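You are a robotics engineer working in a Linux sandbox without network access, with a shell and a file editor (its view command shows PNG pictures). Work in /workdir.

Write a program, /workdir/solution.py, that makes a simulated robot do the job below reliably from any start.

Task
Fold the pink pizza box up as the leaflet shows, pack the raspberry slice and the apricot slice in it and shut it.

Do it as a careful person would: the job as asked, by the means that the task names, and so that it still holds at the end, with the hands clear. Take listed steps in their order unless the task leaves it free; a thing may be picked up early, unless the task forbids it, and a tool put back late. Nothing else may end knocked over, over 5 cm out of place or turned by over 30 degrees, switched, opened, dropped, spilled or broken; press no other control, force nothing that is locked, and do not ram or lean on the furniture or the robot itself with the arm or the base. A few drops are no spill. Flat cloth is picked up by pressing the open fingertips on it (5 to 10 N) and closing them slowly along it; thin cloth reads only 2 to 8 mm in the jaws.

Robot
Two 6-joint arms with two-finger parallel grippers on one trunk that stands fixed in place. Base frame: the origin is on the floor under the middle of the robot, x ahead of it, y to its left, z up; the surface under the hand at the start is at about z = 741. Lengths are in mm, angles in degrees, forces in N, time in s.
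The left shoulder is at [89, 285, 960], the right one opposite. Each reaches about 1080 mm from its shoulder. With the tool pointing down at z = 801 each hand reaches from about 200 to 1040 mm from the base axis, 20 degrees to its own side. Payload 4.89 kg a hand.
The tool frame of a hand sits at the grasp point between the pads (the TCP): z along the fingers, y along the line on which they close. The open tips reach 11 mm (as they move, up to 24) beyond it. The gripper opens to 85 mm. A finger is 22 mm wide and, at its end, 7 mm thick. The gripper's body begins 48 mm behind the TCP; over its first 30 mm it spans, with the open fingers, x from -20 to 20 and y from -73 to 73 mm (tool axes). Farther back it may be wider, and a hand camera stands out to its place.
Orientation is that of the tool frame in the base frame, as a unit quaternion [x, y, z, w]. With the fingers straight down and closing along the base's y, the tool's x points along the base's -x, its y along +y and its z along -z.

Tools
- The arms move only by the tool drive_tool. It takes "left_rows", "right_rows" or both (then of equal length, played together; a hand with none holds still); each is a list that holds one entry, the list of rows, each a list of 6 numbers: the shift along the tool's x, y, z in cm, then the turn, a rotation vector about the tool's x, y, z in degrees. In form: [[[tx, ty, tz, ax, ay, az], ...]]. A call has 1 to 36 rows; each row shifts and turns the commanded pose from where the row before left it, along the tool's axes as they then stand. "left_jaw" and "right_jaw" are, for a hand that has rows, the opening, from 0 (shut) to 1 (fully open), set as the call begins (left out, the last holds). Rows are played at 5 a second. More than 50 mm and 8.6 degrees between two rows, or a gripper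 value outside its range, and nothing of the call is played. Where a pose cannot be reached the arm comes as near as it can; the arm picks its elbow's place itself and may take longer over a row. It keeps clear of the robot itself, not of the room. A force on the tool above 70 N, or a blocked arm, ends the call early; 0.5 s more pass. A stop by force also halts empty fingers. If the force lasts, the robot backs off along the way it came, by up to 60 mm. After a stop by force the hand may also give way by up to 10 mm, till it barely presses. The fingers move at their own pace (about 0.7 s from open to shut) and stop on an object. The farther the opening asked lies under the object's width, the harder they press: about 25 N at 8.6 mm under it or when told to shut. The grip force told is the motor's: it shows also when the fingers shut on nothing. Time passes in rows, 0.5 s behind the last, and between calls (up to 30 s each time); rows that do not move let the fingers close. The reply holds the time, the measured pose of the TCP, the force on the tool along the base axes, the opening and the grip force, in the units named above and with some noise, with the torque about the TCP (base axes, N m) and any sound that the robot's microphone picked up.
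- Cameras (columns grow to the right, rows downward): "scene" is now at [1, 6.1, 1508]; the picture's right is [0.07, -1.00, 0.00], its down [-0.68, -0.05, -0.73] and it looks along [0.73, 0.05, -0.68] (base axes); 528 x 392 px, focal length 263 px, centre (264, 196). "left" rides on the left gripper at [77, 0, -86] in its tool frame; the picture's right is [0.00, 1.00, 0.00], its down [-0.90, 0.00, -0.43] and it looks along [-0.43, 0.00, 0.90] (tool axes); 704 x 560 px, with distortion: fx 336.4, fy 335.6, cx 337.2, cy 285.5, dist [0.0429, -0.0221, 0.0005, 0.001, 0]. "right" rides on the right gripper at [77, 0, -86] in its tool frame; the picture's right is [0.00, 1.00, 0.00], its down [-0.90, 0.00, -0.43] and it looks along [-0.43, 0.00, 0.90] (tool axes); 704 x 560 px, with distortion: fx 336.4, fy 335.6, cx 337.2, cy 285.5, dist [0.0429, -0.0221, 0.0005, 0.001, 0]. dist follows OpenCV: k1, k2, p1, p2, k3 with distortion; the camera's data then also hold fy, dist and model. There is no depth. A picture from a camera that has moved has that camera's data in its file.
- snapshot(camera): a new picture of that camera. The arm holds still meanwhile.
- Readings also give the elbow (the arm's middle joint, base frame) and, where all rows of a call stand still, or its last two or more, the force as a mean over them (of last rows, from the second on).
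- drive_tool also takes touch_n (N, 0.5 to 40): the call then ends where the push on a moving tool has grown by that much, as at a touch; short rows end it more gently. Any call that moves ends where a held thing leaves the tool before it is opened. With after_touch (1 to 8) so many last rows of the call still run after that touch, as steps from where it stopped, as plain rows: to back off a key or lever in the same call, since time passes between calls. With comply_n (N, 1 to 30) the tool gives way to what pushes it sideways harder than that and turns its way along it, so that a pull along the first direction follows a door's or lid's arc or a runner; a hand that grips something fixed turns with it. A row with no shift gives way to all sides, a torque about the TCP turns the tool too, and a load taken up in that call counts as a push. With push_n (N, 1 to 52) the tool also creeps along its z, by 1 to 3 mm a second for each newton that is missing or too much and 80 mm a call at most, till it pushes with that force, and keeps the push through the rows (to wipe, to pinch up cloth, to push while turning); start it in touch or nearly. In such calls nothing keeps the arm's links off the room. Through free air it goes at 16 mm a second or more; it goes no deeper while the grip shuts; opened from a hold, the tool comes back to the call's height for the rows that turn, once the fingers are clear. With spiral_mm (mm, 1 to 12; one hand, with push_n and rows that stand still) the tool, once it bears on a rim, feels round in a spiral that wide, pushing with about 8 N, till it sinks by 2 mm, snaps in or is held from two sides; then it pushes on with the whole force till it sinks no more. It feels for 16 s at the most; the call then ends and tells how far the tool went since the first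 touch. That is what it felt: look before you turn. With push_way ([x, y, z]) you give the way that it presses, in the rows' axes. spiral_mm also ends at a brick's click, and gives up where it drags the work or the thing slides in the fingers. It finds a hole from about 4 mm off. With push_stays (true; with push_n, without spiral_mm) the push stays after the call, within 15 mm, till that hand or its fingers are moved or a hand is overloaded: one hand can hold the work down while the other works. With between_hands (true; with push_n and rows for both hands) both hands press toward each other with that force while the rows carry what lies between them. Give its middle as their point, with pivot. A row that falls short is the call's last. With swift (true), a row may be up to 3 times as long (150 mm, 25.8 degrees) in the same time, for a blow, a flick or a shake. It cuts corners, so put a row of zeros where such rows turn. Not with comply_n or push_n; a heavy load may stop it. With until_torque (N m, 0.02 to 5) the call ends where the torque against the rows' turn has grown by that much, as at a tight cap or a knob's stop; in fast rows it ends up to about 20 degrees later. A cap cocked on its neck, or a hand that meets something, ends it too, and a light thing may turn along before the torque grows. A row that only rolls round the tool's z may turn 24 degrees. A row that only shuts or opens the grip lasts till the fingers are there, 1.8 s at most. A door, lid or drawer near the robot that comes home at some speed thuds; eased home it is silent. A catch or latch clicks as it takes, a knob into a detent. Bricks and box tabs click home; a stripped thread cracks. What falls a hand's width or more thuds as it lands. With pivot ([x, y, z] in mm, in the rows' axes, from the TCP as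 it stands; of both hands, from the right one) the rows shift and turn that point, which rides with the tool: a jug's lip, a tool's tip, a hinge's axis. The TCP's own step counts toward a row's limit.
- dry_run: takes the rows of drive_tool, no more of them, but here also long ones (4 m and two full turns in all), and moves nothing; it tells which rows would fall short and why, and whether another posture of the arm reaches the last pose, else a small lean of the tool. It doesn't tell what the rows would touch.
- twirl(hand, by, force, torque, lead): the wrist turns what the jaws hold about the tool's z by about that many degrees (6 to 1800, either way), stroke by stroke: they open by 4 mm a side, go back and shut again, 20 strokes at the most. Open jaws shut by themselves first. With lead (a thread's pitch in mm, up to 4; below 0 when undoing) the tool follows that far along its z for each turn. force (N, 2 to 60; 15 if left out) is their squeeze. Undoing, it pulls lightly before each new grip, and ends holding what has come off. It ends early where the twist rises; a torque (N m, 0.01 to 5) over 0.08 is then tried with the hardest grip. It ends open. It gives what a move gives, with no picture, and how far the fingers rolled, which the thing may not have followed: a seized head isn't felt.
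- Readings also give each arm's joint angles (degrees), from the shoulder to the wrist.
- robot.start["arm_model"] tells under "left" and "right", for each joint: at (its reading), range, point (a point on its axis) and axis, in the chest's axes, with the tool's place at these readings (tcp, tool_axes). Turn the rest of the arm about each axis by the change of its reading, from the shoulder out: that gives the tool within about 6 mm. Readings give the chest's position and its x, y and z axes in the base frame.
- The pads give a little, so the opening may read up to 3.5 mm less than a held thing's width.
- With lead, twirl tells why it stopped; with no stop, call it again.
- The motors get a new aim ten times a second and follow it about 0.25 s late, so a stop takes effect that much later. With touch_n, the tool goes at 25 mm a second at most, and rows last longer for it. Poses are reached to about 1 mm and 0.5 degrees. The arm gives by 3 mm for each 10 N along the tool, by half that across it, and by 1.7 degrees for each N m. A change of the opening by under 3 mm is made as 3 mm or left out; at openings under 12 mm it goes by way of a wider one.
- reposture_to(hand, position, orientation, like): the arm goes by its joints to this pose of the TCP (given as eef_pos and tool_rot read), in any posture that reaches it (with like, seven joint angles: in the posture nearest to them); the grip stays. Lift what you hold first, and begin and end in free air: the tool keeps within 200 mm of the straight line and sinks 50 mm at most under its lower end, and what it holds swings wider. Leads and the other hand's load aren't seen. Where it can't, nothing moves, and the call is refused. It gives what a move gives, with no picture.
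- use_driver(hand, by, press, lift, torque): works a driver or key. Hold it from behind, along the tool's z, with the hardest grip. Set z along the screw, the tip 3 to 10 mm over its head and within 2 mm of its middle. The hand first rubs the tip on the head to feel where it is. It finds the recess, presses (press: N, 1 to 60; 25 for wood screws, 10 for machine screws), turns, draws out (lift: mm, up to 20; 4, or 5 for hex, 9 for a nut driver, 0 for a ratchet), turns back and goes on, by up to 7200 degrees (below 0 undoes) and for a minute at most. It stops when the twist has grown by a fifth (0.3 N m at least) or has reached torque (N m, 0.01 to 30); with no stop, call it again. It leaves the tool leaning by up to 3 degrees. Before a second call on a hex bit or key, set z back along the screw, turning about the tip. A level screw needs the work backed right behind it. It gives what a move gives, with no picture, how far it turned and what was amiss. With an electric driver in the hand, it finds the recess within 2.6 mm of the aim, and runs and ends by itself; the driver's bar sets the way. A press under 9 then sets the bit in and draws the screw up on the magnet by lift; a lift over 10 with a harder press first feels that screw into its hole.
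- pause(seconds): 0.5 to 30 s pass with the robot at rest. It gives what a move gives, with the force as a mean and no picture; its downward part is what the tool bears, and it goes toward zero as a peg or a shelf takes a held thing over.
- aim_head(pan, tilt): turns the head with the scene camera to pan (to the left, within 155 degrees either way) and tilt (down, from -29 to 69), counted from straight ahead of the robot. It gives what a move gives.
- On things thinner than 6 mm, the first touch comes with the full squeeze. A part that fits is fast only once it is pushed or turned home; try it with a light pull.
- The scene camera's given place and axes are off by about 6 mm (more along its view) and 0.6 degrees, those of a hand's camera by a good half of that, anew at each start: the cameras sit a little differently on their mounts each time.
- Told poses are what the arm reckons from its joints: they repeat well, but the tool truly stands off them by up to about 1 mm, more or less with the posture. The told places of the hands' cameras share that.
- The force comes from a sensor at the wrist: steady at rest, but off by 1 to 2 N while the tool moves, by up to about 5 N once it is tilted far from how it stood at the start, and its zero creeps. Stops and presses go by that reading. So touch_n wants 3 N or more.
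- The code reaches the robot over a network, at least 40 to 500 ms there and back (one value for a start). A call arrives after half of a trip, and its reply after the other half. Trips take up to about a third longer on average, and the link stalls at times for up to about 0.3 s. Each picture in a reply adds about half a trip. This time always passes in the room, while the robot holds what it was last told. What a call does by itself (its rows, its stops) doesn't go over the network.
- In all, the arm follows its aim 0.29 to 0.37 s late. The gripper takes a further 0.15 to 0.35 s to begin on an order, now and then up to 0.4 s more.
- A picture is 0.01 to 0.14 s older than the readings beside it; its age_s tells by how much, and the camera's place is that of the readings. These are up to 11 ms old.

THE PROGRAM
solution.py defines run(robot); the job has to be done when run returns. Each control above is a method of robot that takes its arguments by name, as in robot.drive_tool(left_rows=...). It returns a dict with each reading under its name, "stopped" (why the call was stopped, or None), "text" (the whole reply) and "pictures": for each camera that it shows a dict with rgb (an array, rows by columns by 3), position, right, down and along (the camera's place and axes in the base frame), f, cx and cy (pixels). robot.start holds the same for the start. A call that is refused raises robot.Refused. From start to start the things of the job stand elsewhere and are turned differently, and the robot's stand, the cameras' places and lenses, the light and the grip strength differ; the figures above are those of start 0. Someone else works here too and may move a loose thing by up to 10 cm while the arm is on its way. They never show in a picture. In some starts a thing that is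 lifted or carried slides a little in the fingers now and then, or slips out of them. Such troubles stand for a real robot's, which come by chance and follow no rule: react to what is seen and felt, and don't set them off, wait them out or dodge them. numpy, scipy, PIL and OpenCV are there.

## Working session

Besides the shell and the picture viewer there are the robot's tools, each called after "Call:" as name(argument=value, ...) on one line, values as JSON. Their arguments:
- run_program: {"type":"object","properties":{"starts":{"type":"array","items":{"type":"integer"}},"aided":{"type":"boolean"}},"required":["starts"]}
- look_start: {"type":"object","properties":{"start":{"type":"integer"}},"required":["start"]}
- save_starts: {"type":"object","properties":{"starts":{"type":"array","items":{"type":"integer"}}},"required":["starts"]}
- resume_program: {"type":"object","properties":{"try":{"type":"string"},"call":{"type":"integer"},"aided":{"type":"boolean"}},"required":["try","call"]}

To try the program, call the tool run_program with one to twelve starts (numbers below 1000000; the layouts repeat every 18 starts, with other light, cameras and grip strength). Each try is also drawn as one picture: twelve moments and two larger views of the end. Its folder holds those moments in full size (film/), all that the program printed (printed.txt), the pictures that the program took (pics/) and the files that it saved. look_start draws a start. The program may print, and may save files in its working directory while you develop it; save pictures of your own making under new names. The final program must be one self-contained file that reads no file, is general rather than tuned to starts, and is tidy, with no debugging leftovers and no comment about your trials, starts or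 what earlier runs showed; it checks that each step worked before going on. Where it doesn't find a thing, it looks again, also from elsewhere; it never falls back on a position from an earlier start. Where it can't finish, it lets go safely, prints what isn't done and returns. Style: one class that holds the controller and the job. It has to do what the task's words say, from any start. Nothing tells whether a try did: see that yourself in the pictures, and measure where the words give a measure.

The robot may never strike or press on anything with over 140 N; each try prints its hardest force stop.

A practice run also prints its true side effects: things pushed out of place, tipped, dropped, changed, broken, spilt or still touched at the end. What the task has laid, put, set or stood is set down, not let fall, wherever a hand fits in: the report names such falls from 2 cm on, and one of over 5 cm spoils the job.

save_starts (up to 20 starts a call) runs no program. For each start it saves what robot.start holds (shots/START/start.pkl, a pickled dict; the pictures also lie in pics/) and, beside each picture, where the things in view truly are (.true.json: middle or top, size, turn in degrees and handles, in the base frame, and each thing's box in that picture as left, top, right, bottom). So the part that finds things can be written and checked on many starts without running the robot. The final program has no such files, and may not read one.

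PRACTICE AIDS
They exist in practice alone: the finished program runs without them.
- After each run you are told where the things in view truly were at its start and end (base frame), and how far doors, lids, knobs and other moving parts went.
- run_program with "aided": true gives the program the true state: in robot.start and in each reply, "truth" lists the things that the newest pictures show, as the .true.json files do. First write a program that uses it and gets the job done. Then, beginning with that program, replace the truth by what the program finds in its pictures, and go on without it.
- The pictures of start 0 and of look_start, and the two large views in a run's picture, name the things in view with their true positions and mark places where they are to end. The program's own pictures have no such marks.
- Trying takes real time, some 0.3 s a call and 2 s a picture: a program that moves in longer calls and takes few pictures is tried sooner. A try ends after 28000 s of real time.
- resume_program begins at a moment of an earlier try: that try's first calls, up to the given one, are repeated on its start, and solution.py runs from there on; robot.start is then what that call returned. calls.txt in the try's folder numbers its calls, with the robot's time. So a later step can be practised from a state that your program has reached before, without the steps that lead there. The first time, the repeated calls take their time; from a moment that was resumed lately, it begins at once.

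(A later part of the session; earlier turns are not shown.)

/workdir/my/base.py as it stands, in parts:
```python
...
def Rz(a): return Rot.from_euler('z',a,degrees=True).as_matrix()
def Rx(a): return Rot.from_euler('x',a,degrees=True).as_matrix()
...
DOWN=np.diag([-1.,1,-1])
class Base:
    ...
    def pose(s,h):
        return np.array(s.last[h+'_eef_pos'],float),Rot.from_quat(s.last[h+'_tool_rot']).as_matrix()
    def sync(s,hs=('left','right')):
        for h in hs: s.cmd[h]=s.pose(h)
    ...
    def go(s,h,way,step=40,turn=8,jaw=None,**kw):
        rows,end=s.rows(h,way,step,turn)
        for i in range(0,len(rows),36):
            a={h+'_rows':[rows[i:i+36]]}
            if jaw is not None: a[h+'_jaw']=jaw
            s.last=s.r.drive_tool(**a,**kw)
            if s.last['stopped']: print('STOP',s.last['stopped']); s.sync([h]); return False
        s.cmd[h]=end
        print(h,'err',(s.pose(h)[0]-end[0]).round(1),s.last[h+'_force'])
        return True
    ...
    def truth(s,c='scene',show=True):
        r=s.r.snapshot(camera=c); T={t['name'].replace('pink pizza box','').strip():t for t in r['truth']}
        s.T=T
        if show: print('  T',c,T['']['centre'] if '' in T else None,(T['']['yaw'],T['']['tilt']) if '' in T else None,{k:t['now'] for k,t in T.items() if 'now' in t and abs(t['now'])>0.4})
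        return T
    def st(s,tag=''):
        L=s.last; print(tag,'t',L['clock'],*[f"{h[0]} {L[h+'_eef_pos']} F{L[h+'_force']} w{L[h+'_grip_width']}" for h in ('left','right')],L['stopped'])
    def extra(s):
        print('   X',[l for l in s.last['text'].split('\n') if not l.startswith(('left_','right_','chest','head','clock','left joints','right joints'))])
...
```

View /workdir/runs/003_start14/film.png

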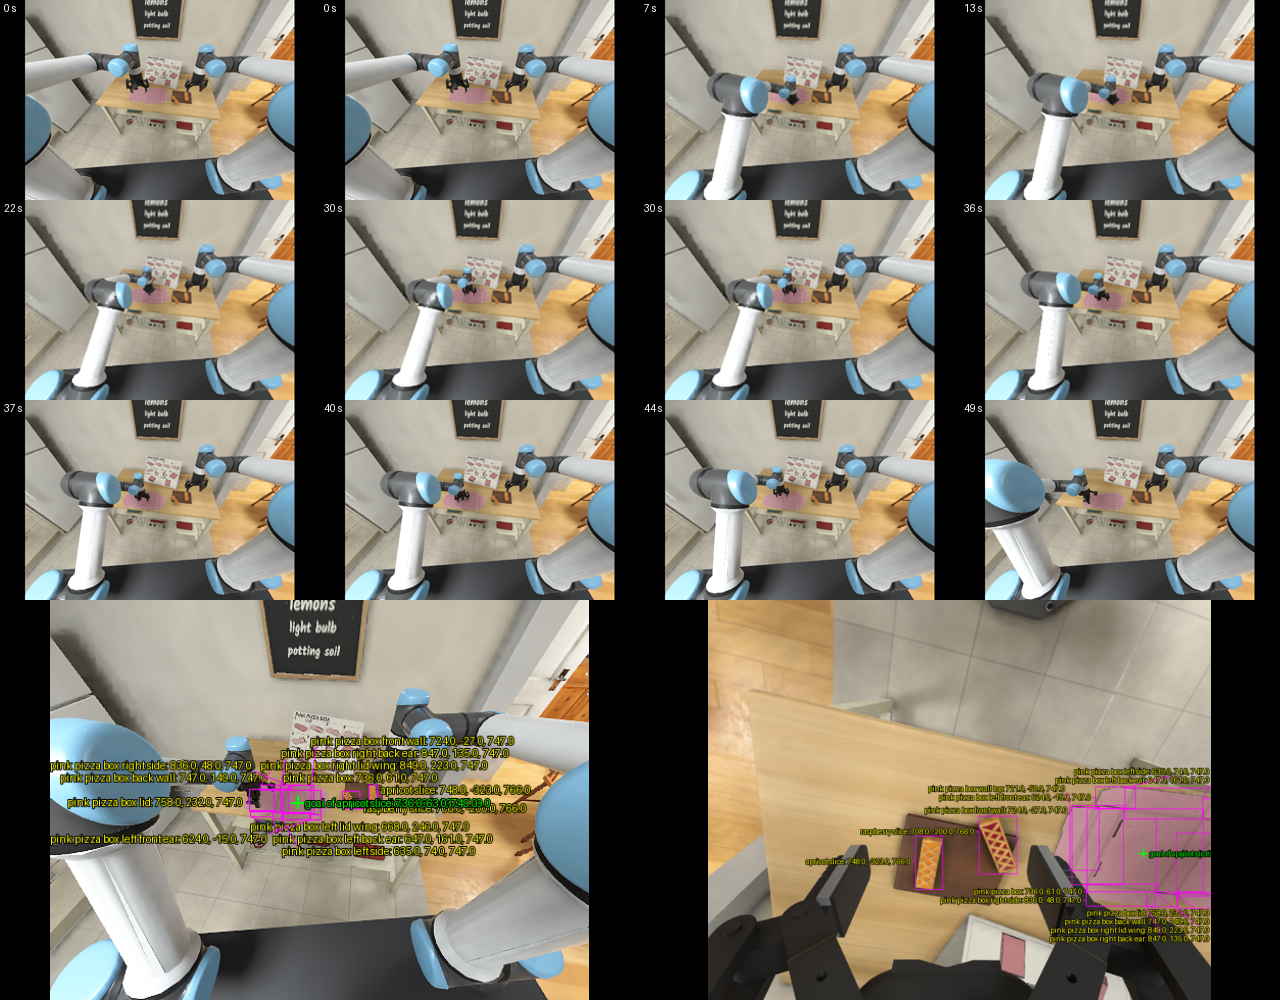

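```bash
cd /workdir && sed -i "s/print('STOP',s.last\['stopped'\])/print('STOP',s.last['stopped'][:90])/; /print(h,'err'/d; s/,L\['stopped'\])$/)/" my/base.py
cat my/base.py > solution.py; cat >> solution.py <<'E'
def run(robot):
    b=Base(robot)
    T=b.truth(); c=np.array(T['']['centre']); c[2]=T['']['foot_top_z'][0]; B=Rz(T['']['yaw'])
    P=lambda x,y,z:c+B@[x,y,z]
    tip=lambda x,y,z,R:(P(x,y,z)-R[:,2]*23.5,R)
    D=B@DOWN
    H=B@Rx(30)@Rz(90)@DOWN
    b.go('right',[tip(20,-30,150,H),tip(20,-30,15,H)],jaw=0); b.st(); b.extra()
    b.go('right',[tip(20,-30,0,H)],step=1.5,touch_n=3); b.st()
    p,R=b.cmd['right']; b.go('right',[(p-[0,0,9],R)],step=3); b.st('hold')
    b.go('left',[tip(-140,0,150,D),tip(-140,0,6,D)],jaw=0)
    b.go('left',[tip(-140,0,-5,D)],step=1,touch_n=3); b.st('table')
    z0=b.pose('left')[0][2]-23.5-c[2]+0.3
    b.go('left',[tip(-140,0,z0,D),tip(-125,0,z0,D)],step=1,touch_n=3); b.st('edge')
    x0=(B.T@(b.pose('left')[0]-c))[0]; print(x0,z0)
    b.go('left',[tip(x0+1,0,z0,D)]*2); b.st('1')
    b.go('left',[tip(x0+2,0,z0,D)]*2); b.st('2')
    b.go('left',[tip(x0+3,0,z0,D)]*2); b.st('3')
    def arc(a,d=3):
        a=np.radians(a); return tip(x0+39.5-(39.5-d)*np.cos(a),0,z0+(39.5-d)*np.sin(a),D)
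    for a in (10,20,30,40,50):
        b.go('left',[arc(a-5),arc(a)]); b.st(f'arc{a}'); b.truth('right')
    b.go('left',[arc(50,-15)]); b.st('off'); b.truth('right')
    b.go('left',[tip(-150,0,30,D),tip(-150,0,2,D)]);b.truth('right')
E
```

```text
(no output)
```

Call:
run_program(starts=[14], aided=true)

```text
start 14: the program ran to its end; ended at 37 s after 24 calls; force stops 0; side effects: bake box is still touched; picture: runs/004_start14/film.png
truly, at the start (base frame, mm): pink pizza box middle [808.0, 7.0, 747.0], turned -7.0 degrees; raspberry slice middle [708.0, -200.0, 766.0], turned 22.0 degrees; pink pizza box inside top [808.0, 9.0, 749.0], turned -7.0 degrees; apricot slice middle [748.0, -323.0, 766.0], turned -10.0 degrees; pink pizza box left back ear middle [719.0, 106.0, 747.0], turned to 0.0 degrees (shut 90.0, open 0.0); pink pizza box left side middle [708.0, 19.0, 747.0], turned to 0.0 degrees (shut 90.0, open 0.0); pastry board middle [758.0, -280.0, 752.0], turned -103.0 degrees; pink pizza box left lid wing middle [738.0, 191.0, 747.0], turned to 0.0 degrees (shut 90.0, open 0.0); pink pizza box left front ear middle [697.0, -70.0, 747.0], turned to -0.0 degrees (shut 90.0, open 0.0); pink pizza box back wall middle [819.0, 95.0, 747.0], turned to -0.0 degrees (shut 90.0, open 0.0); pink pizza box inner wall middle [792.0, -126.0, 747.0], turned to 0.0 degrees (shut 90.0, open 0.0); pink pizza box lid middle [829.0, 178.0, 747.0], turned to 0.0 degrees (shut 90.0, open 0.0); pink pizza box wall top middle [795.0, -104.0, 747.0], turned to 0.0 degrees (shut 90.0, open 0.0); pink pizza box front wall middle [798.0, -81.0, 747.0], turned to -0.0 degrees (shut 90.0, open 0.0); pink pizza box lid flap middle [838.0,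 256.0, 747.0], turned to 0.0 degrees (shut 90.0, open 0.0)
truly, at the end (base frame, mm): pink pizza box middle [812.0, 6.0, 747.0], turned -7.0 degrees; raspberry slice middle [708.0, -200.0, 766.0], turned 22.0 degrees; pink pizza box inside top [812.0, 8.0, 749.0], turned -7.0 degrees; apricot slice middle [748.0, -323.0, 766.0], turned -10.0 degrees; pink pizza box front wall middle [802.0, -82.0, 747.0], turned to 0.0 degrees (shut 90.0, open 0.0); pink pizza box left side middle [712.0, 18.0, 747.0], turned to 0.0 degrees (shut 90.0, open 0.0); pink pizza box wall top middle [799.0, -105.0, 747.0], turned to -0.0 degrees (shut 90.0, open 0.0); pink pizza box inner wall middle [797.0, -127.0, 747.0], turned to -0.0 degrees (shut 90.0, open 0.0); pink pizza box right side middle [913.0, -5.0, 747.0], turned to 0.0 degrees (shut 90.0, open 0.0); pink pizza box right front ear middle [902.0, -95.0, 747.0], turned to 0.0 degrees (shut 90.0, open 0.0); pink pizza box left back ear middle [722.0, 105.0, 747.0], turned to 0.0 degrees (shut 90.0, open 0.0); pink pizza box left front ear middle [702.0, -71.0, 747.0], turned to 0.0 degrees (shut 90.0, open 0.0); pink pizza box back wall middle [823.0, 95.0, 747.0], turned to -0.0 degrees (shut 90.0, open 0.0); pink pizza box right back ear middle [923.0, 82.0, 747.0], turned to 0.0 degrees (shut 90.0, open 0.0); pink pizza box left lid wing middle [742.0, 191.0, 747.0], turned to 0.0 degrees (shut 90.0, open 0.0); pink pizza box lid middle [832.0, 177.0, 747.0], turned to 0.0 degrees (shut 90.0, open 0.0)
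truly, parts that move: pink pizza box left back ear turns from 90 (shut) to 0 (open) degrees: 0 at the start, 0 to 0 on the way, 0 at the end; pink pizza box left side turns from 90 (shut) to 0 (open) degrees: 0 at the start, 0 to 0 on the way, 0 at the end; pink pizza box left lid wing turns from 90 (shut) to 0 (open) degrees: 0 at the start, 0 to 0 on the way, 0 at the end; pink pizza box left front ear turns from 90 (shut) to 0 (open) degrees: -0 at the start, -0 to -0 on the way, 0 at the end; pink pizza box back wall turns from 90 (shut) to 0 (open) degrees: -0 at the start, -0 to -0 on the way, -0 at the end; pink pizza box inner wall turns from 90 (shut) to 0 (open) degrees: 0 at the start, 0 to 0 on the way, -0 at the end; pink pizza box lid turns from 90 (shut) to 0 (open) degrees: 0 at the start, 0 to 0 on the way, 0 at the end; pink pizza box wall top turns from 90 (shut) to 0 (open) degrees: 0 at the start, 0 to 0 on the way, -0 at the end
  T scene [808.0, 7.0, 747.0] (-7.0, 0) {}
 t 4.5 l [549.8, 108.5, 1035.2] F[0.3, 0.2, 0.2] w85.2 r [823.1, -36.9, 782.1] F[1.5, 1.3, -1.2] w0.0
   X []
STOP stopped in row 7 (right hand): the force on the tool changed by as much as was asked; the 
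 t 6.9 l [549.8, 108.6, 1035.3] F[0.3, 0.3, 0.3] w85.2 r [822.8, -36.9, 775.0] F[1.5, 1.7, -0.1] w0.0
hold t 8.6 l [549.3, 108.6, 1035.6] F[0.3, 0.4, 0.4] w85.2 r [822.8, -37.0, 774.5] F[-3.6, 0.4, 15.4] w0.0
STOP stopped in row 10 (left hand): the force on the tool changed by as much as was asked; the 
table t 14.3 l [668.5, 24.0, 769.2] F[0.8, 1.1, 0.6] w0.0 r [822.9, -37.1, 774.8] F[0.3, 1.2, 1.9] w0.0
STOP stopped in row 14 (left hand): the force on the tool changed by as much as was asked; the 
edge t 18.0 l [678.6, 23.3, 769.3] F[-0.8, -0.1, -0.1] w0.0 r [823.1, -37.4, 775.0] F[2.1, 1.1, -0.1] w0.0
-130.42194231989095 4.546363285840016e-14
1 t 19.4 l [679.5, 22.2, 769.4] F[-0.2, 0.2, 0.7] w0.0 r [823.1, -37.2, 775.0] F[1.8, 1.3, -1.0] w0.0
2 t 20.9 l [680.5, 22.1, 769.4] F[-0.1, 0.7, 0.2] w0.0 r [823.1, -37.3, 775.0] F[1.8, 1.6, -0.8] w0.0
3 t 22.5 l [681.5, 22.1, 769.4] F[-0.1, 0.4, 0.3] w0.0 r [823.1, -37.2, 775.0] F[2.0, 1.3, -1.0] w0.0
arc10 t 24.1 l [681.5, 22.1, 776.0] F[0.2, 0.7, -0.3] w0.0 r [823.1, -37.2, 775.0] F[1.8, 1.2, -1.2] w0.0
  T right [812.0, 6.0, 747.0] (-7.0, 0) {}
arc20 t 26.1 l [683.4, 21.7, 782.0] F[0.2, 0.6, -0.1] w0.0 r [823.1, -37.2, 775.0] F[1.7, 1.2, -1.0] w0.0
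  T right [812.0, 6.0, 747.0] (-7.0, 0) {}
arc30 t 28.1 l [686.2, 21.6, 787.5] F[0.1, 0.3, -0.9] w0.0 r [823.1, -37.2, 775.0] F[1.6, 1.4, -1.1] w0.0
  T right [812.0, 6.0, 747.0] (-7.0, 0) {}
arc40 t 30.3 l [690.1, 21.3, 792.6] F[-0.5, 0.0, -0.4] w0.0 r [823.1, -37.2, 775.0] F[1.8, 1.2, -0.9] w0.0
  T right [812.0, 6.0, 747.0] (-7.0, 0) {}
arc50 t 32.4 l [694.2, 20.8, 797.5] F[0.4, 0.2, -0.7] w0.0 r [823.1, -37.2, 775.0] F[1.4, 1.2, -0.8] w0.0
  T right [812.0, 6.0, 747.0] (-7.0, 0) {}
off t 34.5 l [682.4, 21.6, 810.7] F[0.3, 0.6, -0.3] w0.0 r [823.1, -37.3, 775.1] F[1.7, 1.5, -1.3] w0.0
  T right [812.0, 6.0, 747.0] (-7.0, 0) {}
  T right [812.0, 6.0, 747.0] (-7.0, 0) {}
```

```bash
cd /workdir; cat > my/last.sh <<'E'
ls -d /workdir/runs/*/ | sort | tail -${1:-1} | head -1
E
cat $(sh my/last.sh)/printed.txt
```

```text
  T scene [808.0, 7.0, 747.0] (-7.0, 0) {}
 t 4.5 l [549.8, 108.5, 1035.2] F[0.3, 0.2, 0.2] w85.2 r [823.1, -36.9, 782.1] F[1.5, 1.3, -1.2] w0.0
   X []
STOP stopped in row 7 (right hand): the force on the tool changed by as much as was asked; the 
 t 6.9 l [549.8, 108.6, 1035.3] F[0.3, 0.3, 0.3] w85.2 r [822.8, -36.9, 775.0] F[1.5, 1.7, -0.1] w0.0
hold t 8.6 l [549.3, 108.6, 1035.6] F[0.3, 0.4, 0.4] w85.2 r [822.8, -37.0, 774.5] F[-3.6, 0.4, 15.4] w0.0
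STOP stopped in row 10 (left hand): the force on the tool changed by as much as was asked; the 
table t 14.3 l [668.5, 24.0, 769.2] F[0.8, 1.1, 0.6] w0.0 r [822.9, -37.1, 774.8] F[0.3, 1.2, 1.9] w0.0
STOP stopped in row 14 (left hand): the force on the tool changed by as much as was asked; the 
edge t 18.0 l [678.6, 23.3, 769.3] F[-0.8, -0.1, -0.1] w0.0 r [823.1, -37.4, 775.0] F[2.1, 1.1, -0.1] w0.0
-130.42194231989095 4.546363285840016e-14
1 t 19.4 l [679.5, 22.2, 769.4] F[-0.2, 0.2, 0.7] w0.0 r [823.1, -37.2, 775.0] F[1.8, 1.3, -1.0] w0.0
2 t 20.9 l [680.5, 22.1, 769.4] F[-0.1, 0.7, 0.2] w0.0 r [823.1, -37.3, 775.0] F[1.8, 1.6, -0.8] w0.0
3 t 22.5 l [681.5, 22.1, 769.4] F[-0.1, 0.4, 0.3] w0.0 r [823.1, -37.2, 775.0] F[2.0, 1.3, -1.0] w0.0
arc10 t 24.1 l [681.5, 22.1, 776.0] F[0.2, 0.7, -0.3] w0.0 r [823.1, -37.2, 775.0] F[1.8, 1.2, -1.2] w0.0
  T right [812.0, 6.0, 747.0] (-7.0, 0) {}
arc20 t 26.1 l [683.4, 21.7, 782.0] F[0.2, 0.6, -0.1] w0.0 r [823.1, -37.2, 775.0] F[1.7, 1.2, -1.0] w0.0
  T right [812.0, 6.0, 747.0] (-7.0, 0) {}
arc30 t 28.1 l [686.2, 21.6, 787.5] F[0.1, 0.3, -0.9] w0.0 r [823.1, -37.2, 775.0] F[1.6, 1.4, -1.1] w0.0
  T right [812.0, 6.0, 747.0] (-7.0, 0) {}
arc40 t 30.3 l [690.1, 21.3, 792.6] F[-0.5, 0.0, -0.4] w0.0 r [823.1, -37.2, 775.0] F[1.8, 1.2, -0.9] w0.0
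  T right [812.0, 6.0, 747.0] (-7.0, 0) {}
arc50 t 32.4 l [694.2, 20.8, 797.5] F[0.4, 0.2, -0.7] w0.0 r [823.1, -37.2, 775.0] F[1.4, 1.2, -0.8] w0.0
  T right [812.0, 6.0, 747.0] (-7.0, 0) {}
off t 34.5 l [682.4, 21.6, 810.7] F[0.3, 0.6, -0.3] w0.0 r [823.1, -37.3, 775.1] F[1.7, 1.5, -1.3] w0.0
  T right [812.0, 6.0, 747.0] (-7.0, 0) {}
  T right [812.0, 6.0, 747.0] (-7.0, 0) {}
```

```bash
cd /workdir && python3 - <<'E'
s=open('solution.py').read()
s=s.replace("b.go('right',[(p-[0,0,9],R)],step=3); b.st('hold')","b.go('right',[(p,R)]*3,push_n=25,push_way=[float(v) for v in R.T@[0,0,-1]],push_stays=True); b.st('hold'); b.extra()")
open('solution.py','w').write(s)
E
```

```text
(no output)
```

Call:
run_program(starts=[14], aided=true)

```text
start 14: the program ran to its end; ended at 37 s after 24 calls; force stops 0; side effects: bake box is still touched; picture: runs/005_start14/film.png
truly, at the start (base frame, mm): pink pizza box middle [808.0, 7.0, 747.0], turned -7.0 degrees; raspberry slice middle [708.0, -200.0, 766.0], turned 22.0 degrees; pink pizza box inside top [808.0, 9.0, 749.0], turned -7.0 degrees; apricot slice middle [748.0, -323.0, 766.0], turned -10.0 degrees; pink pizza box left back ear middle [719.0, 106.0, 747.0], turned to 0.0 degrees (shut 90.0, open 0.0); pink pizza box left side middle [708.0, 19.0, 747.0], turned to 0.0 degrees (shut 90.0, open 0.0); pastry board middle [758.0, -280.0, 752.0], turned -103.0 degrees; pink pizza box left lid wing middle [738.0, 191.0, 747.0], turned to 0.0 degrees (shut 90.0, open 0.0); pink pizza box left front ear middle [697.0, -70.0, 747.0], turned to -0.0 degrees (shut 90.0, open 0.0); pink pizza box back wall middle [819.0, 95.0, 747.0], turned to -0.0 degrees (shut 90.0, open 0.0);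 pink pizza box inner wall middle [792.0, -126.0, 747.0], turned to 0.0 degrees (shut 90.0, open 0.0); pink pizza box lid middle [829.0, 178.0, 747.0], turned to 0.0 degrees (shut 90.0, open 0.0); pink pizza box wall top middle [795.0, -104.0, 747.0], turned to 0.0 degrees (shut 90.0, open 0.0); pink pizza box front wall middle [798.0, -81.0, 747.0], turned to -0.0 degrees (shut 90.0, open 0.0); pink pizza box lid flap middle [838.0, 256.0, 747.0], turned to 0.0 degrees (shut 90.0, open 0.0)
truly, at the end (base frame, mm): pink pizza box middle [809.0, 7.0, 747.0], turned -7.0 degrees; raspberry slice middle [708.0, -200.0, 766.0], turned 22.0 degrees; pink pizza box inside top [809.0, 9.0, 749.0], turned -7.0 degrees; apricot slice middle [748.0, -323.0, 766.0], turned -10.0 degrees; pink pizza box left side middle [708.0, 19.0, 747.0], turned to 0.0 degrees (shut 90.0, open 0.0); pink pizza box front wall middle [798.0, -81.0, 747.0], turned to 0.0 degrees (shut 90.0, open 0.0); pink pizza box wall top middle [796.0, -104.0, 747.0], turned to -0.0 degrees (shut 90.0, open 0.0); pink pizza box right side middle [909.0, -5.0, 747.0], turned to 0.0 degrees (shut 90.0, open 0.0); pink pizza box inner wall middle [793.0, -126.0, 747.0], turned to -0.0 degrees (shut 90.0, open 0.0); pink pizza box right front ear middle [898.0, -94.0, 747.0], turned to 0.0 degrees (shut 90.0, open 0.0); pink pizza box left back ear middle [719.0, 106.0, 747.0], turned to 0.0 degrees (shut 90.0, open 0.0); pink pizza box left front ear middle [698.0, -70.0, 747.0], turned to 0.0 degrees (shut 90.0, open 0.0); pink pizza box back wall middle [819.0, 95.0, 747.0], turned to 0.0 degrees (shut 90.0, open 0.0); pink pizza box right back ear middle [919.0, 82.0, 747.0], turned to 0.0 degrees (shut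 90.0, open 0.0); pink pizza box left lid wing middle [739.0, 191.0, 747.0], turned to -0.0 degrees (shut 90.0, open 0.0); pink pizza box lid middle [829.0, 178.0, 747.0], turned to -0.0 degrees (shut 90.0, open 0.0)
truly, parts that move: pink pizza box left back ear turns from 90 (shut) to 0 (open) degrees: 0 at the start, 0 to 0 on the way, 0 at the end; pink pizza box left side turns from 90 (shut) to 0 (open) degrees: 0 at the start, 0 to 0 on the way, 0 at the end; pink pizza box left lid wing turns from 90 (shut) to 0 (open) degrees: 0 at the start, 0 to 0 on the way, -0 at the end; pink pizza box left front ear turns from 90 (shut) to 0 (open) degrees: -0 at the start, -0 to -0 on the way, 0 at the end; pink pizza box back wall turns from 90 (shut) to 0 (open) degrees: -0 at the start, -0 to -0 on the way, 0 at the end; pink pizza box inner wall turns from 90 (shut) to 0 (open) degrees: 0 at the start, 0 to 0 on the way, -0 at the end; pink pizza box lid turns from 90 (shut) to 0 (open) degrees: 0 at the start, 0 to 0 on the way, -0 at the end; pink pizza box wall top turns from 90 (shut) to 0 (open) degrees: 0 at the start, 0 to 0 on the way, -0 at the end
  T scene [808.0, 7.0, 747.0] (-7.0, 0) {}
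 t 4.5 l [549.8, 108.5, 1035.2] F[0.3, 0.2, 0.2] w85.2 r [823.1, -36.9, 782.1] F[1.5, 1.3, -1.2] w0.0
   X []
STOP stopped in row 7 (right hand): the force on the tool changed by as much as was asked; the 
 t 6.9 l [549.8, 108.6, 1035.3] F[0.3, 0.3, 0.3] w85.2 r [822.8, -36.9, 775.0] F[1.5, 1.7, -0.1] w0.0
hold t 8.6 l [549.1, 108.7, 1035.8] F[0.3, 0.4, 0.4] w85.2 r [823.0, -37.3, 774.6] F[-6.0, -0.2, 22.7] w0.0
   X []
STOP stopped in row 9 (left hand): the force on the tool changed by as much as was asked; the c
table t 15.1 l [669.2, 23.7, 769.2] F[-0.7, 1.6, 1.7] w0.0 r [823.1, -37.3, 774.5] F[-5.6, 0.1, 24.3] w0.0
STOP stopped in row 8 (left hand): the force on the tool changed by as much as was asked; the c
edge t 17.7 l [673.2, 24.2, 769.6] F[-0.3, 0.3, 0.4] w0.0 r [823.2, -37.3, 774.5] F[-5.5, 0.1, 24.6] w0.0
-135.8913739478187 4.546363285840016e-14
1 t 19.2 l [673.9, 23.3, 769.2] F[-0.3, 0.5, 1.2] w0.0 r [823.3, -37.3, 774.5] F[-5.4, -0.1, 24.5] w0.0
2 t 20.6 l [674.8, 23.1, 769.3] F[0.1, -0.2, 0.5] w0.0 r [823.3, -37.3, 774.5] F[-5.2, 0.1, 24.5] w0.0
3 t 22.1 l [676.3, 22.8, 769.4] F[0.1, 0.0, -0.5] w0.0 r [823.3, -37.2, 774.5] F[-5.2, 0.0, 24.5] w0.0
arc10 t 23.6 l [676.3, 22.8, 775.6] F[0.5, 0.3, -0.1] w0.0 r [823.4, -37.2, 774.5] F[-5.2, 0.0, 24.5] w0.0
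  T right [809.0, 7.0, 747.0] (-7.0, 0) {}
arc20 t 25.6 l [677.4, 22.5, 781.9] F[0.2, 0.1, -0.7] w0.0 r [823.4, -37.2, 774.5] F[-4.8, 0.0, 24.4] w0.0
  T right [809.0, 7.0, 747.0] (-7.0, 0) {}
arc30 t 27.7 l [680.6, 22.1, 787.9] F[0.0, 0.3, -0.5] w0.0 r [823.5, -37.2, 774.5] F[-4.8, 0.4, 24.6] w0.0
  T right [809.0, 7.0, 747.0] (-7.0, 0) {}
arc40 t 29.8 l [684.0, 21.8, 792.5] F[0.2, 0.4, -0.6] w0.0 r [823.5, -37.2, 774.5] F[-4.6, 0.4, 24.7] w0.0
  T right [809.0, 7.0, 747.0] (-7.0, 0) {}
arc50 t 31.9 l [688.7, 21.3, 797.2] F[0.1, 0.3, -0.2] w0.0 r [823.5, -37.1, 774.4] F[-4.5, 0.3, 24.5] w0.0
  T right [809.0, 7.0, 747.0] (-7.0, 0) {}
off t 33.9 l [677.0, 22.4, 810.6] F[0.6, 0.5, 0.0] w0.0 r [823.5, -37.1, 774.4] F[-4.1, 0.5, 24.0] w0.0
  T right [809.0, 7.0, 747.0] (-7.0, 0) {}
  T right [809.0, 7.0, 747.0] (-7.0, 0) {}
```

```bash
cd /workdir; cat my/base.py > solution.py; cat >> solution.py <<'E'
def run(robot):
    import sys; sys.stdout=open('log.txt','w',buffering=1)
    b=Base(robot)
    T=b.truth(); c=np.array(T['']['centre']); c[2]=T['']['foot_top_z'][0]; B=Rz(T['']['yaw'])
    P=lambda x,y,z:c+B@[x,y,z]
    tip=lambda x,y,z,R:(P(x,y,z)-R[:,2]*23.5,R)
    def st(tag):
        L=b.last; print(tag,L['clock'],*[f"{h[0]} {(B.T@(b.pose(h)[0]+23.5*b.pose(h)[1][:,2]-c)).round(1)} F{(B.T@L[h+'_force']).round(1)}" for h in ('left','right')])
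    D=B@DOWN
    H=B@Rx(30)@Rz(90)@DOWN
    b.go('right',[tip(20,-30,150,H),tip(20,-30,15,H)],jaw=0)
    b.go('right',[tip(20,-30,0,H)],step=1.5,touch_n=3)
    p,R=b.cmd['right']; b.go('right',[(p,R)]*3,push_n=35,push_way=[float(v) for v in R.T@[0,0,-1]],push_stays=True); st('hold')
    b.go('left',[tip(-136,0,150,D),tip(-136,0,6,D)],jaw=0)
    b.go('left',[tip(-136,0,-5,D)],step=1,touch_n=3); st('table')
    z0=b.pose('left')[0][2]-23.5-c[2]
    x0=-132
    def arc(a,d=3):
        a=np.radians(a); return tip(x0+39.5-(39.5-d)*np.cos(a),0,z0+(39.5-d)*np.sin(a),D)
    for d in (1.5,3,4.5,6):
        b.go('left',[tip(-138,0,10,D),tip(-136,0,z0,D)],step=10); st('down')
        b.go('left',[arc(0,d)]*3,step=1.5); st(f'pre{d}')
        for a in (10,20,30,40,50):
            b.go('left',[arc(a-5,d),arc(a,d),arc(a,d),arc(a,d)]); st(f'arc{a}'); T=b.truth('right')
            if T['left side']['now']<3: break
        else: break
    b.go('left',[arc(50,-15)]); st('off'); b.truth('right')
    def at(a,h=22):
        a=np.radians(a); return tip(-81.5-11-(h-1.4)/np.tan(a)-1.4/np.sin(a),0,h,D)
    b.go('left',[tip(-140,0,30,D),tip(-140,0,5,D)]);b.truth('right')
    b.go('left',[tip(-120,0,12,D),at(90)]+[at(90)]*2,step=3); st('90'); b.truth('right')
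    for a in (90,105,120,135):
        b.go('left',[at(a)]*3,step=3); st(f'at{a}'); b.truth('right')
        b.go('left',[tip(-135,0,22,D)],step=8); st('off'); b.truth('right')
    robot.pause(seconds=10); b.truth('right')
    robot.pause(seconds=20); b.truth('right')
E
```

```text
(no output)
```

Call:
run_program(starts=[14], aided=true)

```text
start 14: the program ran to its end; ended at 120 s after 52 calls; force stops 0; side effects: bake box is still touched; picture: runs/006_start14/film.png
truly, at the start (base frame, mm): pink pizza box middle [808.0, 7.0, 747.0], turned -7.0 degrees; raspberry slice middle [708.0, -200.0, 766.0], turned 22.0 degrees; pink pizza box inside top [808.0, 9.0, 749.0], turned -7.0 degrees; apricot slice middle [748.0, -323.0, 766.0], turned -10.0 degrees; pink pizza box left back ear middle [719.0, 106.0, 747.0], turned to 0.0 degrees (shut 90.0, open 0.0); pink pizza box left side middle [708.0, 19.0, 747.0], turned to 0.0 degrees (shut 90.0, open 0.0); pastry board middle [758.0, -280.0, 752.0], turned -103.0 degrees; pink pizza box left lid wing middle [738.0, 191.0, 747.0], turned to 0.0 degrees (shut 90.0, open 0.0); pink pizza box left front ear middle [697.0, -70.0, 747.0], turned to -0.0 degrees (shut 90.0, open 0.0); pink pizza box back wall middle [819.0, 95.0, 747.0], turned to -0.0 degrees (shut 90.0, open 0.0); pink pizza box inner wall middle [792.0, -126.0, 747.0], turned to 0.0 degrees (shut 90.0, open 0.0); pink pizza box lid middle [829.0, 178.0, 747.0], turned to 0.0 degrees (shut 90.0, open 0.0); pink pizza box wall top middle [795.0, -104.0, 747.0], turned to 0.0 degrees (shut 90.0, open 0.0); pink pizza box front wall middle [798.0, -81.0, 747.0], turned to -0.0 degrees (shut 90.0, open 0.0); pink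 pizza box lid flap middle [838.0, 256.0, 747.0], turned to 0.0 degrees (shut 90.0, open 0.0)
truly, at the end (base frame, mm): pink pizza box middle [815.0, 6.0, 747.0], turned -8.0 degrees; raspberry slice middle [708.0, -200.0, 766.0], turned 22.0 degrees; pink pizza box inside top [815.0, 8.0, 749.0], turned -8.0 degrees; apricot slice middle [748.0, -323.0, 766.0], turned -10.0 degrees; pink pizza box front wall middle [803.0, -82.0, 747.0], turned to 0.1 degrees (shut 90.0, open 0.0); pink pizza box left side middle [725.0, 19.0, 765.0], turned to 61.9 degrees (shut 90.0, open 0.0); pink pizza box wall top middle [800.0, -104.0, 747.0], turned to -0.0 degrees (shut 90.0, open 0.0); pink pizza box right side middle [915.0, -7.0, 747.0], turned to 0.0 degrees (shut 90.0, open 0.0); pink pizza box inner wall middle [797.0, -127.0, 747.0], turned to -0.0 degrees (shut 90.0, open 0.0); pink pizza box right front ear middle [903.0, -96.0, 747.0], turned to 0.0 degrees (shut 90.0, open 0.0); pink pizza box left front ear middle [713.0, -71.0, 764.0], turned to -0.0 degrees (shut 90.0, open 0.0); pink pizza box left back ear middle [737.0, 106.0, 764.0], turned to -0.0 degrees (shut 90.0, open 0.0); pink pizza box back wall middle [827.0, 94.0, 747.0], turned to 0.0 degrees (shut 90.0, open 0.0); pink pizza box right back ear middle [926.0, 80.0, 747.0], turned to 0.0 degrees (shut 90.0, open 0.0); pink pizza box left lid wing middle [747.0, 192.0, 747.0], turned to -0.0 degrees (shut 90.0, open 0.0); pink pizza box lid middle [838.0, 177.0, 747.0], turned to -0.0 degrees (shut 90.0, open 0.0)
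truly, parts that move: pink pizza box left back ear turns from 90 (shut) to 0 (open) degrees: 0 at the start, 0 to 0 on the way, -0 at the end; pink pizza box left side turns from 90 (shut) to 0 (open) degrees: 0 at the start, 0 to 116.5 on the way, 61.9 at the end; pink pizza box left lid wing turns from 90 (shut) to 0 (open) degrees: 0 at the start, 0 to 0 on the way, -0 at the end; pink pizza box left front ear turns from 90 (shut) to 0 (open) degrees: -0 at the start, -0 to -0 on the way, -0 at the end; pink pizza box back wall turns from 90 (shut) to 0 (open) degrees: -0 at the start, -0 to -0 on the way, 0 at the end; pink pizza box inner wall turns from 90 (shut) to 0 (open) degrees: 0 at the start, 0 to 0 on the way, -0 at the end; pink pizza box lid turns from 90 (shut) to 0 (open) degrees: 0 at the start, 0 to 0 on the way, -0 at the end; pink pizza box wall top turns from 90 (shut) to 0 (open) degrees: 0 at the start, 0 to 0 on the way, -0 at the end
```

```bash
cd /workdir; cat $(sh my/last.sh)/log.txt
```

```text
  T scene [808.0, 7.0, 747.0] (-7.0, 0) {}
STOP stopped in row 8 (right hand): the force on the tool changed by as much as was asked; the 
hold 8.6 l [-269.4   69.2  266.5] F[0.3 0.1 0. ] r [ 20.1 -30.2   8. ] F[-7.1 -1.5 28.3]
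STOP stopped in row 8 (left hand): the force on the tool changed by as much as was asked; the c
table 14.9 l [-1.355e+02 -1.000e-01 -2.000e-01] F[-0.3  1.   0.8] r [ 20.4 -30.2   8. ] F[-8.1 -1.6 33.7]
down 16.7 l [-136.2   -0.2   -0.2] F[-0.5 -0.2  1.2] r [ 20.5 -30.2   8. ] F[-8.  -1.7 33.8]
pre1.5 19.2 l [-1.31e+02 -1.00e-01 -1.00e-01] F[-0.   0.1 -0.1] r [ 20.5 -30.1   8. ] F[-7.7 -1.1 33.8]
arc10 21.0 l [-130.7    0.     6.3] F[ 0.5  0.3 -0.4] r [ 20.6 -30.1   8. ] F[-7.3 -1.4 33.8]
  T right [809.0, 7.0, 747.0] (-7.0, 0) {}
down 23.3 l [-136.2   -0.2   -0.4] F[-0.2  0.5  1.8] r [ 20.7 -30.    8. ] F[-6.9 -1.2 34. ]
pre3 25.8 l [-130.7   -0.2   -0.3] F[-4.1  1.2  1.2] r [ 20.8 -30.1   8. ] F[-6.2 -0.9 33.4]
arc10 27.7 l [-1.291e+02 -1.000e-01  6.000e+00] F[ 0.4  0.2 -0.6] r [ 20.9 -30.1   7.9] F[-6.7 -0.8 33.5]
  T right [809.0, 7.0, 747.0] (-7.0, 0) {'left side': 1.0}
down 30.1 l [-136.4    0.2   -0.2] F[-0.2 -0.3  0.7] r [ 20.9 -30.1   7.9] F[-6.4 -1.  33.9]
pre4.5 32.8 l [-1.305e+02  1.000e-01 -2.000e-01] F[-6.7  0.8  1.8] r [ 21.  -30.1   8. ] F[-5.7 -0.8 33.1]
arc10 34.6 l [-130.     0.2    3.9] F[-4.   0.6 -2.9] r [ 21.1 -30.1   7.9] F[-5.9 -0.6 33.4]
  T right [809.0, 7.0, 747.0] (-7.0, 0) {'left side': 7.0}
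arc20 37.1 l [-129.     0.4    8.5] F[-5.9  2.9 -3. ] r [ 21.4 -30.1   8.2] F[-4.6 -0.4 33. ]
  T right [810.0, 7.0, 747.0] (-7.0, 0) {'left side': 13.6}
arc30 39.7 l [-126.6    0.5   14.9] F[-8.6  2.2 -2.4] r [ 21.9 -30.1   8.1] F[-2.4 -0.3 34.4]
  T right [810.0, 7.0, 747.0] (-7.0, 0) {'left side': 23.0}
arc40 42.3 l [-123.6    0.4   20.5] F[-10.    3.    0.1] r [ 22.2 -29.9   7.9] F[-1.7 -0.2 34. ]
  T right [810.0, 7.0, 747.0] (-7.0, 0) {'left side': 32.1}
arc50 44.8 l [-118.7    0.6   26.8] F[-11.1   3.7   3.2] r [ 22.4 -30.    7.9] F[-0.9 -0.1 33.7]
  T right [810.0, 7.0, 747.0] (-7.0, 0) {'left side': 44.2}
off 46.9 l [-128.     0.    41.7] F[ 0.4  0.6 -0.1] r [ 22.4 -30.    7.9] F[-2.  -0.3 34.2]
  T right [811.0, 7.0, 747.0] (-7.0, 0) {'left side': 19.3}
  T right [811.0, 7.0, 747.0] (-7.0, 0) {'left side': 19.3}
90 54.7 l [-95.3  -0.3  22.6] F[-4.6 -0.3  2.1] r [ 26.2 -31.2   7.9] F[ 6.5 -0.8 35.2]
  T right [815.0, 6.0, 747.0] (-8.0, 0) {'left side': 77.1}
at90 57.0 l [-95.2  -0.3  22.6] F[-4.4 -0.2  2.2] r [ 26.1 -31.1   7.9] F[ 6.9 -0.6 34.9]
  T right [815.0, 6.0, 747.0] (-8.0, 0) {'left side': 77.2}
off 59.9 l [-1.354e+02 -1.000e-01  2.210e+01] F[0.5 0.9 0.5] r [ 26.1 -31.1   7.9] F[ 6.2 -0.8 35.3]
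  T right [815.0, 6.0, 747.0] (-8.0, 0) {'left side': 42.0}
at105 65.3 l [-89.1   0.4  22.4] F[-3.4 -0.4  1.3] r [ 26.1 -31.1   7.9] F[ 6.5 -0.5 35.2]
  T right [815.0, 6.0, 747.0] (-8.0, 0) {'left side': 86.5}
off 68.1 l [-135.4   -0.2   22.2] F[0.3 0.4 0. ] r [ 26.  -31.    7.9] F[ 6.1 -0.5 35.2]
  T right [815.0, 6.0, 747.0] (-8.0, 0) {'left side': 46.5}
at120 74.0 l [-84.6   0.3  22.6] F[-5.4  2.2  2. ] r [ 26.  -31.    7.9] F[ 6.2 -0.5 35.2]
  T right [815.0, 6.0, 747.0] (-8.0, 0) {'left side': 96.0}
off 77.0 l [-135.6    0.5   22. ] F[ 0.8  0.2 -0.6] r [ 26.  -31.    7.9] F[ 6.  -0.4 35.3]
  T right [815.0, 6.0, 747.0] (-8.0, 0) {'left side': 51.8}
at135 83.3 l [-77.2  -0.   20.8] F[-6.4  0.3  0. ] r [ 25.9 -30.9   7.9] F[ 6.  -0.2 35. ]
  T right [815.0, 6.0, 747.0] (-8.0, 0) {'left side': 116.5}
off 86.7 l [-135.8    0.    22.2] F[ 0.7  1.  -0.5] r [ 25.9 -30.9   7.9] F[ 5.9 -0.6 35.3]
  T right [815.0, 6.0, 747.0] (-8.0, 0) {'left side': 61.9}
  T right [815.0, 6.0, 747.0] (-8.0, 0) {'left side': 61.9}
  T right [815.0, 6.0, 747.0] (-8.0, 0) {'left side': 61.9}
```

```bash
cd /workdir
cat my/base.py > solution.py; cat >> solution.py <<'E'
def run(robot):
    import sys; sys.stdout=open('log.txt','w',buffering=1); np.set_printoptions(suppress=True)
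    b=Base(robot)
    T=b.truth('right'); c=np.array(T['']['centre']); c[2]=T['']['foot_top_z'][0]; B=Rz(T['']['yaw'])
    P=lambda x,y,z:c+B@[x,y,z]
    tip=lambda x,y,z,R:(P(x,y,z)-R[:,2]*23.5,R)
    def st(tag):
        L=b.last; print(tag,L['clock'],*[f"{h[0]} {(B.T@(b.pose(h)[0]+23.5*b.pose(h)[1][:,2]-c)).round(1)} F{(B.T@L[h+'_force']).round(1)}" for h in ('left',)])
    D=B@DOWN
    def at(a,r=26):
        a=np.radians(a); return tip(-81.5-11-r*np.cos(a)-1.4*np.sin(a),0,1.4+r*np.sin(a)-1.4*np.cos(a),D)
    def cyc(a,wait=0,press=0):
        way=[at(x) for x in list(range(90,a,10))+[a]]
        b.go('left',way+[at(a)]*2,step=6); st(f'at{a} wait {wait}')
        if wait: b.last=robot.pause(seconds=wait); st('waited')
        if press: b.go('left',[at(a)]*10,push_n=press); st('pressed'); b.sync(['left'])
        b.truth('right')
        b.go('left',way[::-1]+[tip(-130,0,27,D)],step=8); b.truth('right')
    cyc(115); cyc(115); cyc(115,20); cyc(130); cyc(145); cyc(160); cyc(175); cyc(180,0,25); cyc(180,20)
E
```

```text
(no output)
```

Call:
resume_program(try="006_start14", call=48, aided=true)

```text
start 14: the program ran to its end; ended at 212 s after 40 calls; force stops 0; side effects: bake box is still touched; picture: runs/007_start14/film.png
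truly, at the start (base frame, mm): pink pizza box middle [808.0, 7.0, 747.0], turned -7.0 degrees; raspberry slice middle [708.0, -200.0, 766.0], turned 22.0 degrees; pink pizza box inside top [808.0, 9.0, 749.0], turned -7.0 degrees; apricot slice middle [748.0, -323.0, 766.0], turned -10.0 degrees; pink pizza box left back ear middle [719.0, 106.0, 747.0], turned to 0.0 degrees (shut 90.0, open 0.0); pink pizza box left side middle [708.0, 19.0, 747.0], turned to 0.0 degrees (shut 90.0, open 0.0); pastry board middle [758.0, -280.0, 752.0], turned -103.0 degrees; pink pizza box left lid wing middle [738.0, 191.0, 747.0], turned to 0.0 degrees (shut 90.0, open 0.0); pink pizza box left front ear middle [697.0, -70.0, 747.0], turned to -0.0 degrees (shut 90.0, open 0.0); pink pizza box back wall middle [819.0, 95.0, 747.0], turned to -0.0 degrees (shut 90.0, open 0.0); pink pizza box inner wall middle [792.0, -126.0, 747.0], turned to 0.0 degrees (shut 90.0, open 0.0); pink pizza box lid middle [829.0, 178.0, 747.0], turned to 0.0 degrees (shut 90.0, open 0.0); pink pizza box wall top middle [795.0, -104.0, 747.0], turned to 0.0 degrees (shut 90.0, open 0.0); pink pizza box front wall middle [798.0, -81.0, 747.0], turned to -0.0 degrees (shut 90.0, open 0.0); pink pizza box lid flap middle [838.0, 256.0, 747.0], turned to 0.0 degrees (shut 90.0, open 0.0)
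truly, at the end (base frame, mm): pink pizza box middle [818.0, 5.0, 747.0], turned -9.0 degrees; raspberry slice middle [708.0, -200.0, 766.0], turned 22.0 degrees; pink pizza box inside top [818.0, 7.0, 749.0], turned -9.0 degrees; apricot slice middle [748.0, -323.0, 766.0], turned -10.0 degrees; pink pizza box left side middle [740.0, 18.0, 767.0], turned to 96.7 degrees (shut 90.0, open 0.0); pink pizza box front wall middle [804.0, -82.0, 747.0], turned to 0.0 degrees (shut 90.0, open 0.0); pink pizza box wall top middle [801.0, -105.0, 747.0], turned to -0.0 degrees (shut 90.0, open 0.0); pink pizza box left front ear middle [710.0, -61.0, 768.0], turned to -45.3 degrees (shut 90.0, open 0.0); pink pizza box left back ear middle [737.0, 100.0, 768.0], turned to -45.4 degrees (shut 90.0, open 0.0); pink pizza box right side middle [918.0, -10.0, 747.0], turned to 0.0 degrees (shut 90.0, open 0.0); pink pizza box inner wall middle [797.0, -127.0, 747.0], turned to -0.0 degrees (shut 90.0, open 0.0); pink pizza box right front ear middle [904.0, -99.0, 747.0], turned to 0.0 degrees (shut 90.0, open 0.0); pink pizza box back wall middle [832.0, 93.0, 747.0], turned to 0.0 degrees (shut 90.0, open 0.0); pink pizza box right back ear middle [931.0, 77.0, 747.0], turned to 0.0 degrees (shut 90.0, open 0.0); pink pizza box left lid wing middle [755.0, 192.0, 747.0], turned to 0.0 degrees (shut 90.0, open 0.0); pink pizza box lid middle [845.0, 176.0, 747.0], turned to -0.0 degrees (shut 90.0, open 0.0)
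truly, parts that move: pink pizza box left back ear turns from 90 (shut) to 0 (open) degrees: 0 at the start, -78.9 to 0 on the way, -45.4 at the end; pink pizza box left side turns from 90 (shut) to 0 (open) degrees: 0 at the start, 0 to 161.5 on the way, 96.7 at the end; pink pizza box left lid wing turns from 90 (shut) to 0 (open) degrees: 0 at the start, 0 to 0 on the way, 0 at the end; pink pizza box left front ear turns from 90 (shut) to 0 (open) degrees: -0 at the start, -78.9 to -0 on the way, -45.3 at the end; pink pizza box back wall turns from 90 (shut) to 0 (open) degrees: -0 at the start, -0 to -0 on the way, 0 at the end; pink pizza box inner wall turns from 90 (shut) to 0 (open) degrees: 0 at the start, 0 to 0 on the way, -0 at the end; pink pizza box lid turns from 90 (shut) to 0 (open) degrees: 0 at the start, 0 to 0 on the way, -0 at the end; pink pizza box wall top turns from 90 (shut) to 0 (open) degrees: 0 at the start, 0 to 0 on the way, -0 at the end
```

```bash
cd /workdir; cat $(sh my/last.sh)/log.txt
```

```text
  T right [815.0, 6.0, 747.0] (-8.0, 0) {'left side': 61.9}
at115 wait 0 91.7 l [-84.2  -0.1  25.9] F[-4.2  0.1  1.3]
  T right [815.0, 6.0, 747.0] (-8.0, 0) {'left side': 112.1}
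  T right [815.0, 6.0, 747.0] (-8.0, 0) {'left side': 63.1}
at115 wait 0 99.2 l [-83.3  -0.3  26.4] F[-3.7 -0.7  0.8]
  T right [815.0, 6.0, 747.0] (-8.0, 0) {'left side': 113.2}
  T right [815.0, 6.0, 747.0] (-8.0, 0) {'left side': 64.4}
at115 wait 20 106.9 l [-83.2   0.   26.4] F[-4.1 -0.4  1.3]
waited 127.7 l [-83.1   0.2  26.4] F[-4.2  0.3  1. ]
  T right [815.0, 6.0, 747.0] (-8.0, 0) {'left side': 114.1}
  T right [815.0, 6.0, 747.0] (-8.0, 0) {'left side': 66.3}
at130 wait 0 135.5 l [-76.8  -0.3  23.1] F[-4.1  1.1  1.5]
  T right [815.0, 6.0, 747.0] (-8.0, 0) {'left side': 129.2}
  T right [815.0, 6.0, 747.0] (-8.0, 0) {'left side': 72.6}
at145 wait 0 144.0 l [-72.7  -0.4  20.2] F[-8.3  0.3  5.1]
  T right [815.0, 6.0, 747.0] (-8.0, 0) {'left side': 139.6, 'left back ear': -10.8, 'left front ear': -10.8}
  T right [815.0, 6.0, 747.0] (-8.0, 0) {'left side': 79.1, 'left back ear': -1.0, 'left front ear': -1.0}
at160 wait 0 152.9 l [-70.4  -0.3  17.7] F[-14.5   2.6  12.3]
  T right [815.0, 6.0, 747.0] (-8.0, 0) {'left side': 147.0, 'left back ear': -28.7, 'left front ear': -28.7}
  T right [815.0, 6.0, 747.0] (-8.0, 0) {'left side': 84.5, 'left back ear': -13.4, 'left front ear': -13.4}
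at175 wait 0 162.6 l [-66.4  -0.6  12.4] F[-10.8   1.8  13. ]
  T right [815.0, 6.0, 747.0] (-8.0, 0) {'left side': 159.5, 'left front ear': -74.4, 'left back ear': -74.3}
  T right [815.0, 6.0, 747.0] (-8.0, 0) {'left side': 90.9, 'left front ear': -37.3, 'left back ear': -37.3}
at180 wait 0 172.5 l [-65.4  -0.5  12. ] F[-11.2   1.9  16.6]
pressed 175.7 l [-65.1  -0.9  11.2] F[-13.8   3.   26. ]
  T right [815.0, 6.0, 747.0] (-8.0, 0) {'left side': 161.3, 'left front ear': -78.9, 'left back ear': -78.9}
  T right [815.0, 6.0, 747.0] (-8.0, 0) {'left side': 95.9, 'left back ear': -44.3, 'left front ear': -44.3}
at180 wait 20 185.9 l [-73.    0.1   8.4] F[-36.3   6.   39. ]
waited 206.8 l [-70.3   0.4   8.6] F[-29.4   5.8  39. ]
  T right [818.0, 5.0, 747.0] (-9.0, 0) {'left side': 161.4, 'left front ear': -78.9, 'left back ear': -78.9}
  T right [818.0, 5.0, 747.0] (-9.0, 0) {'left side': 96.7, 'left front ear': -45.3, 'left back ear': -45.4}
```

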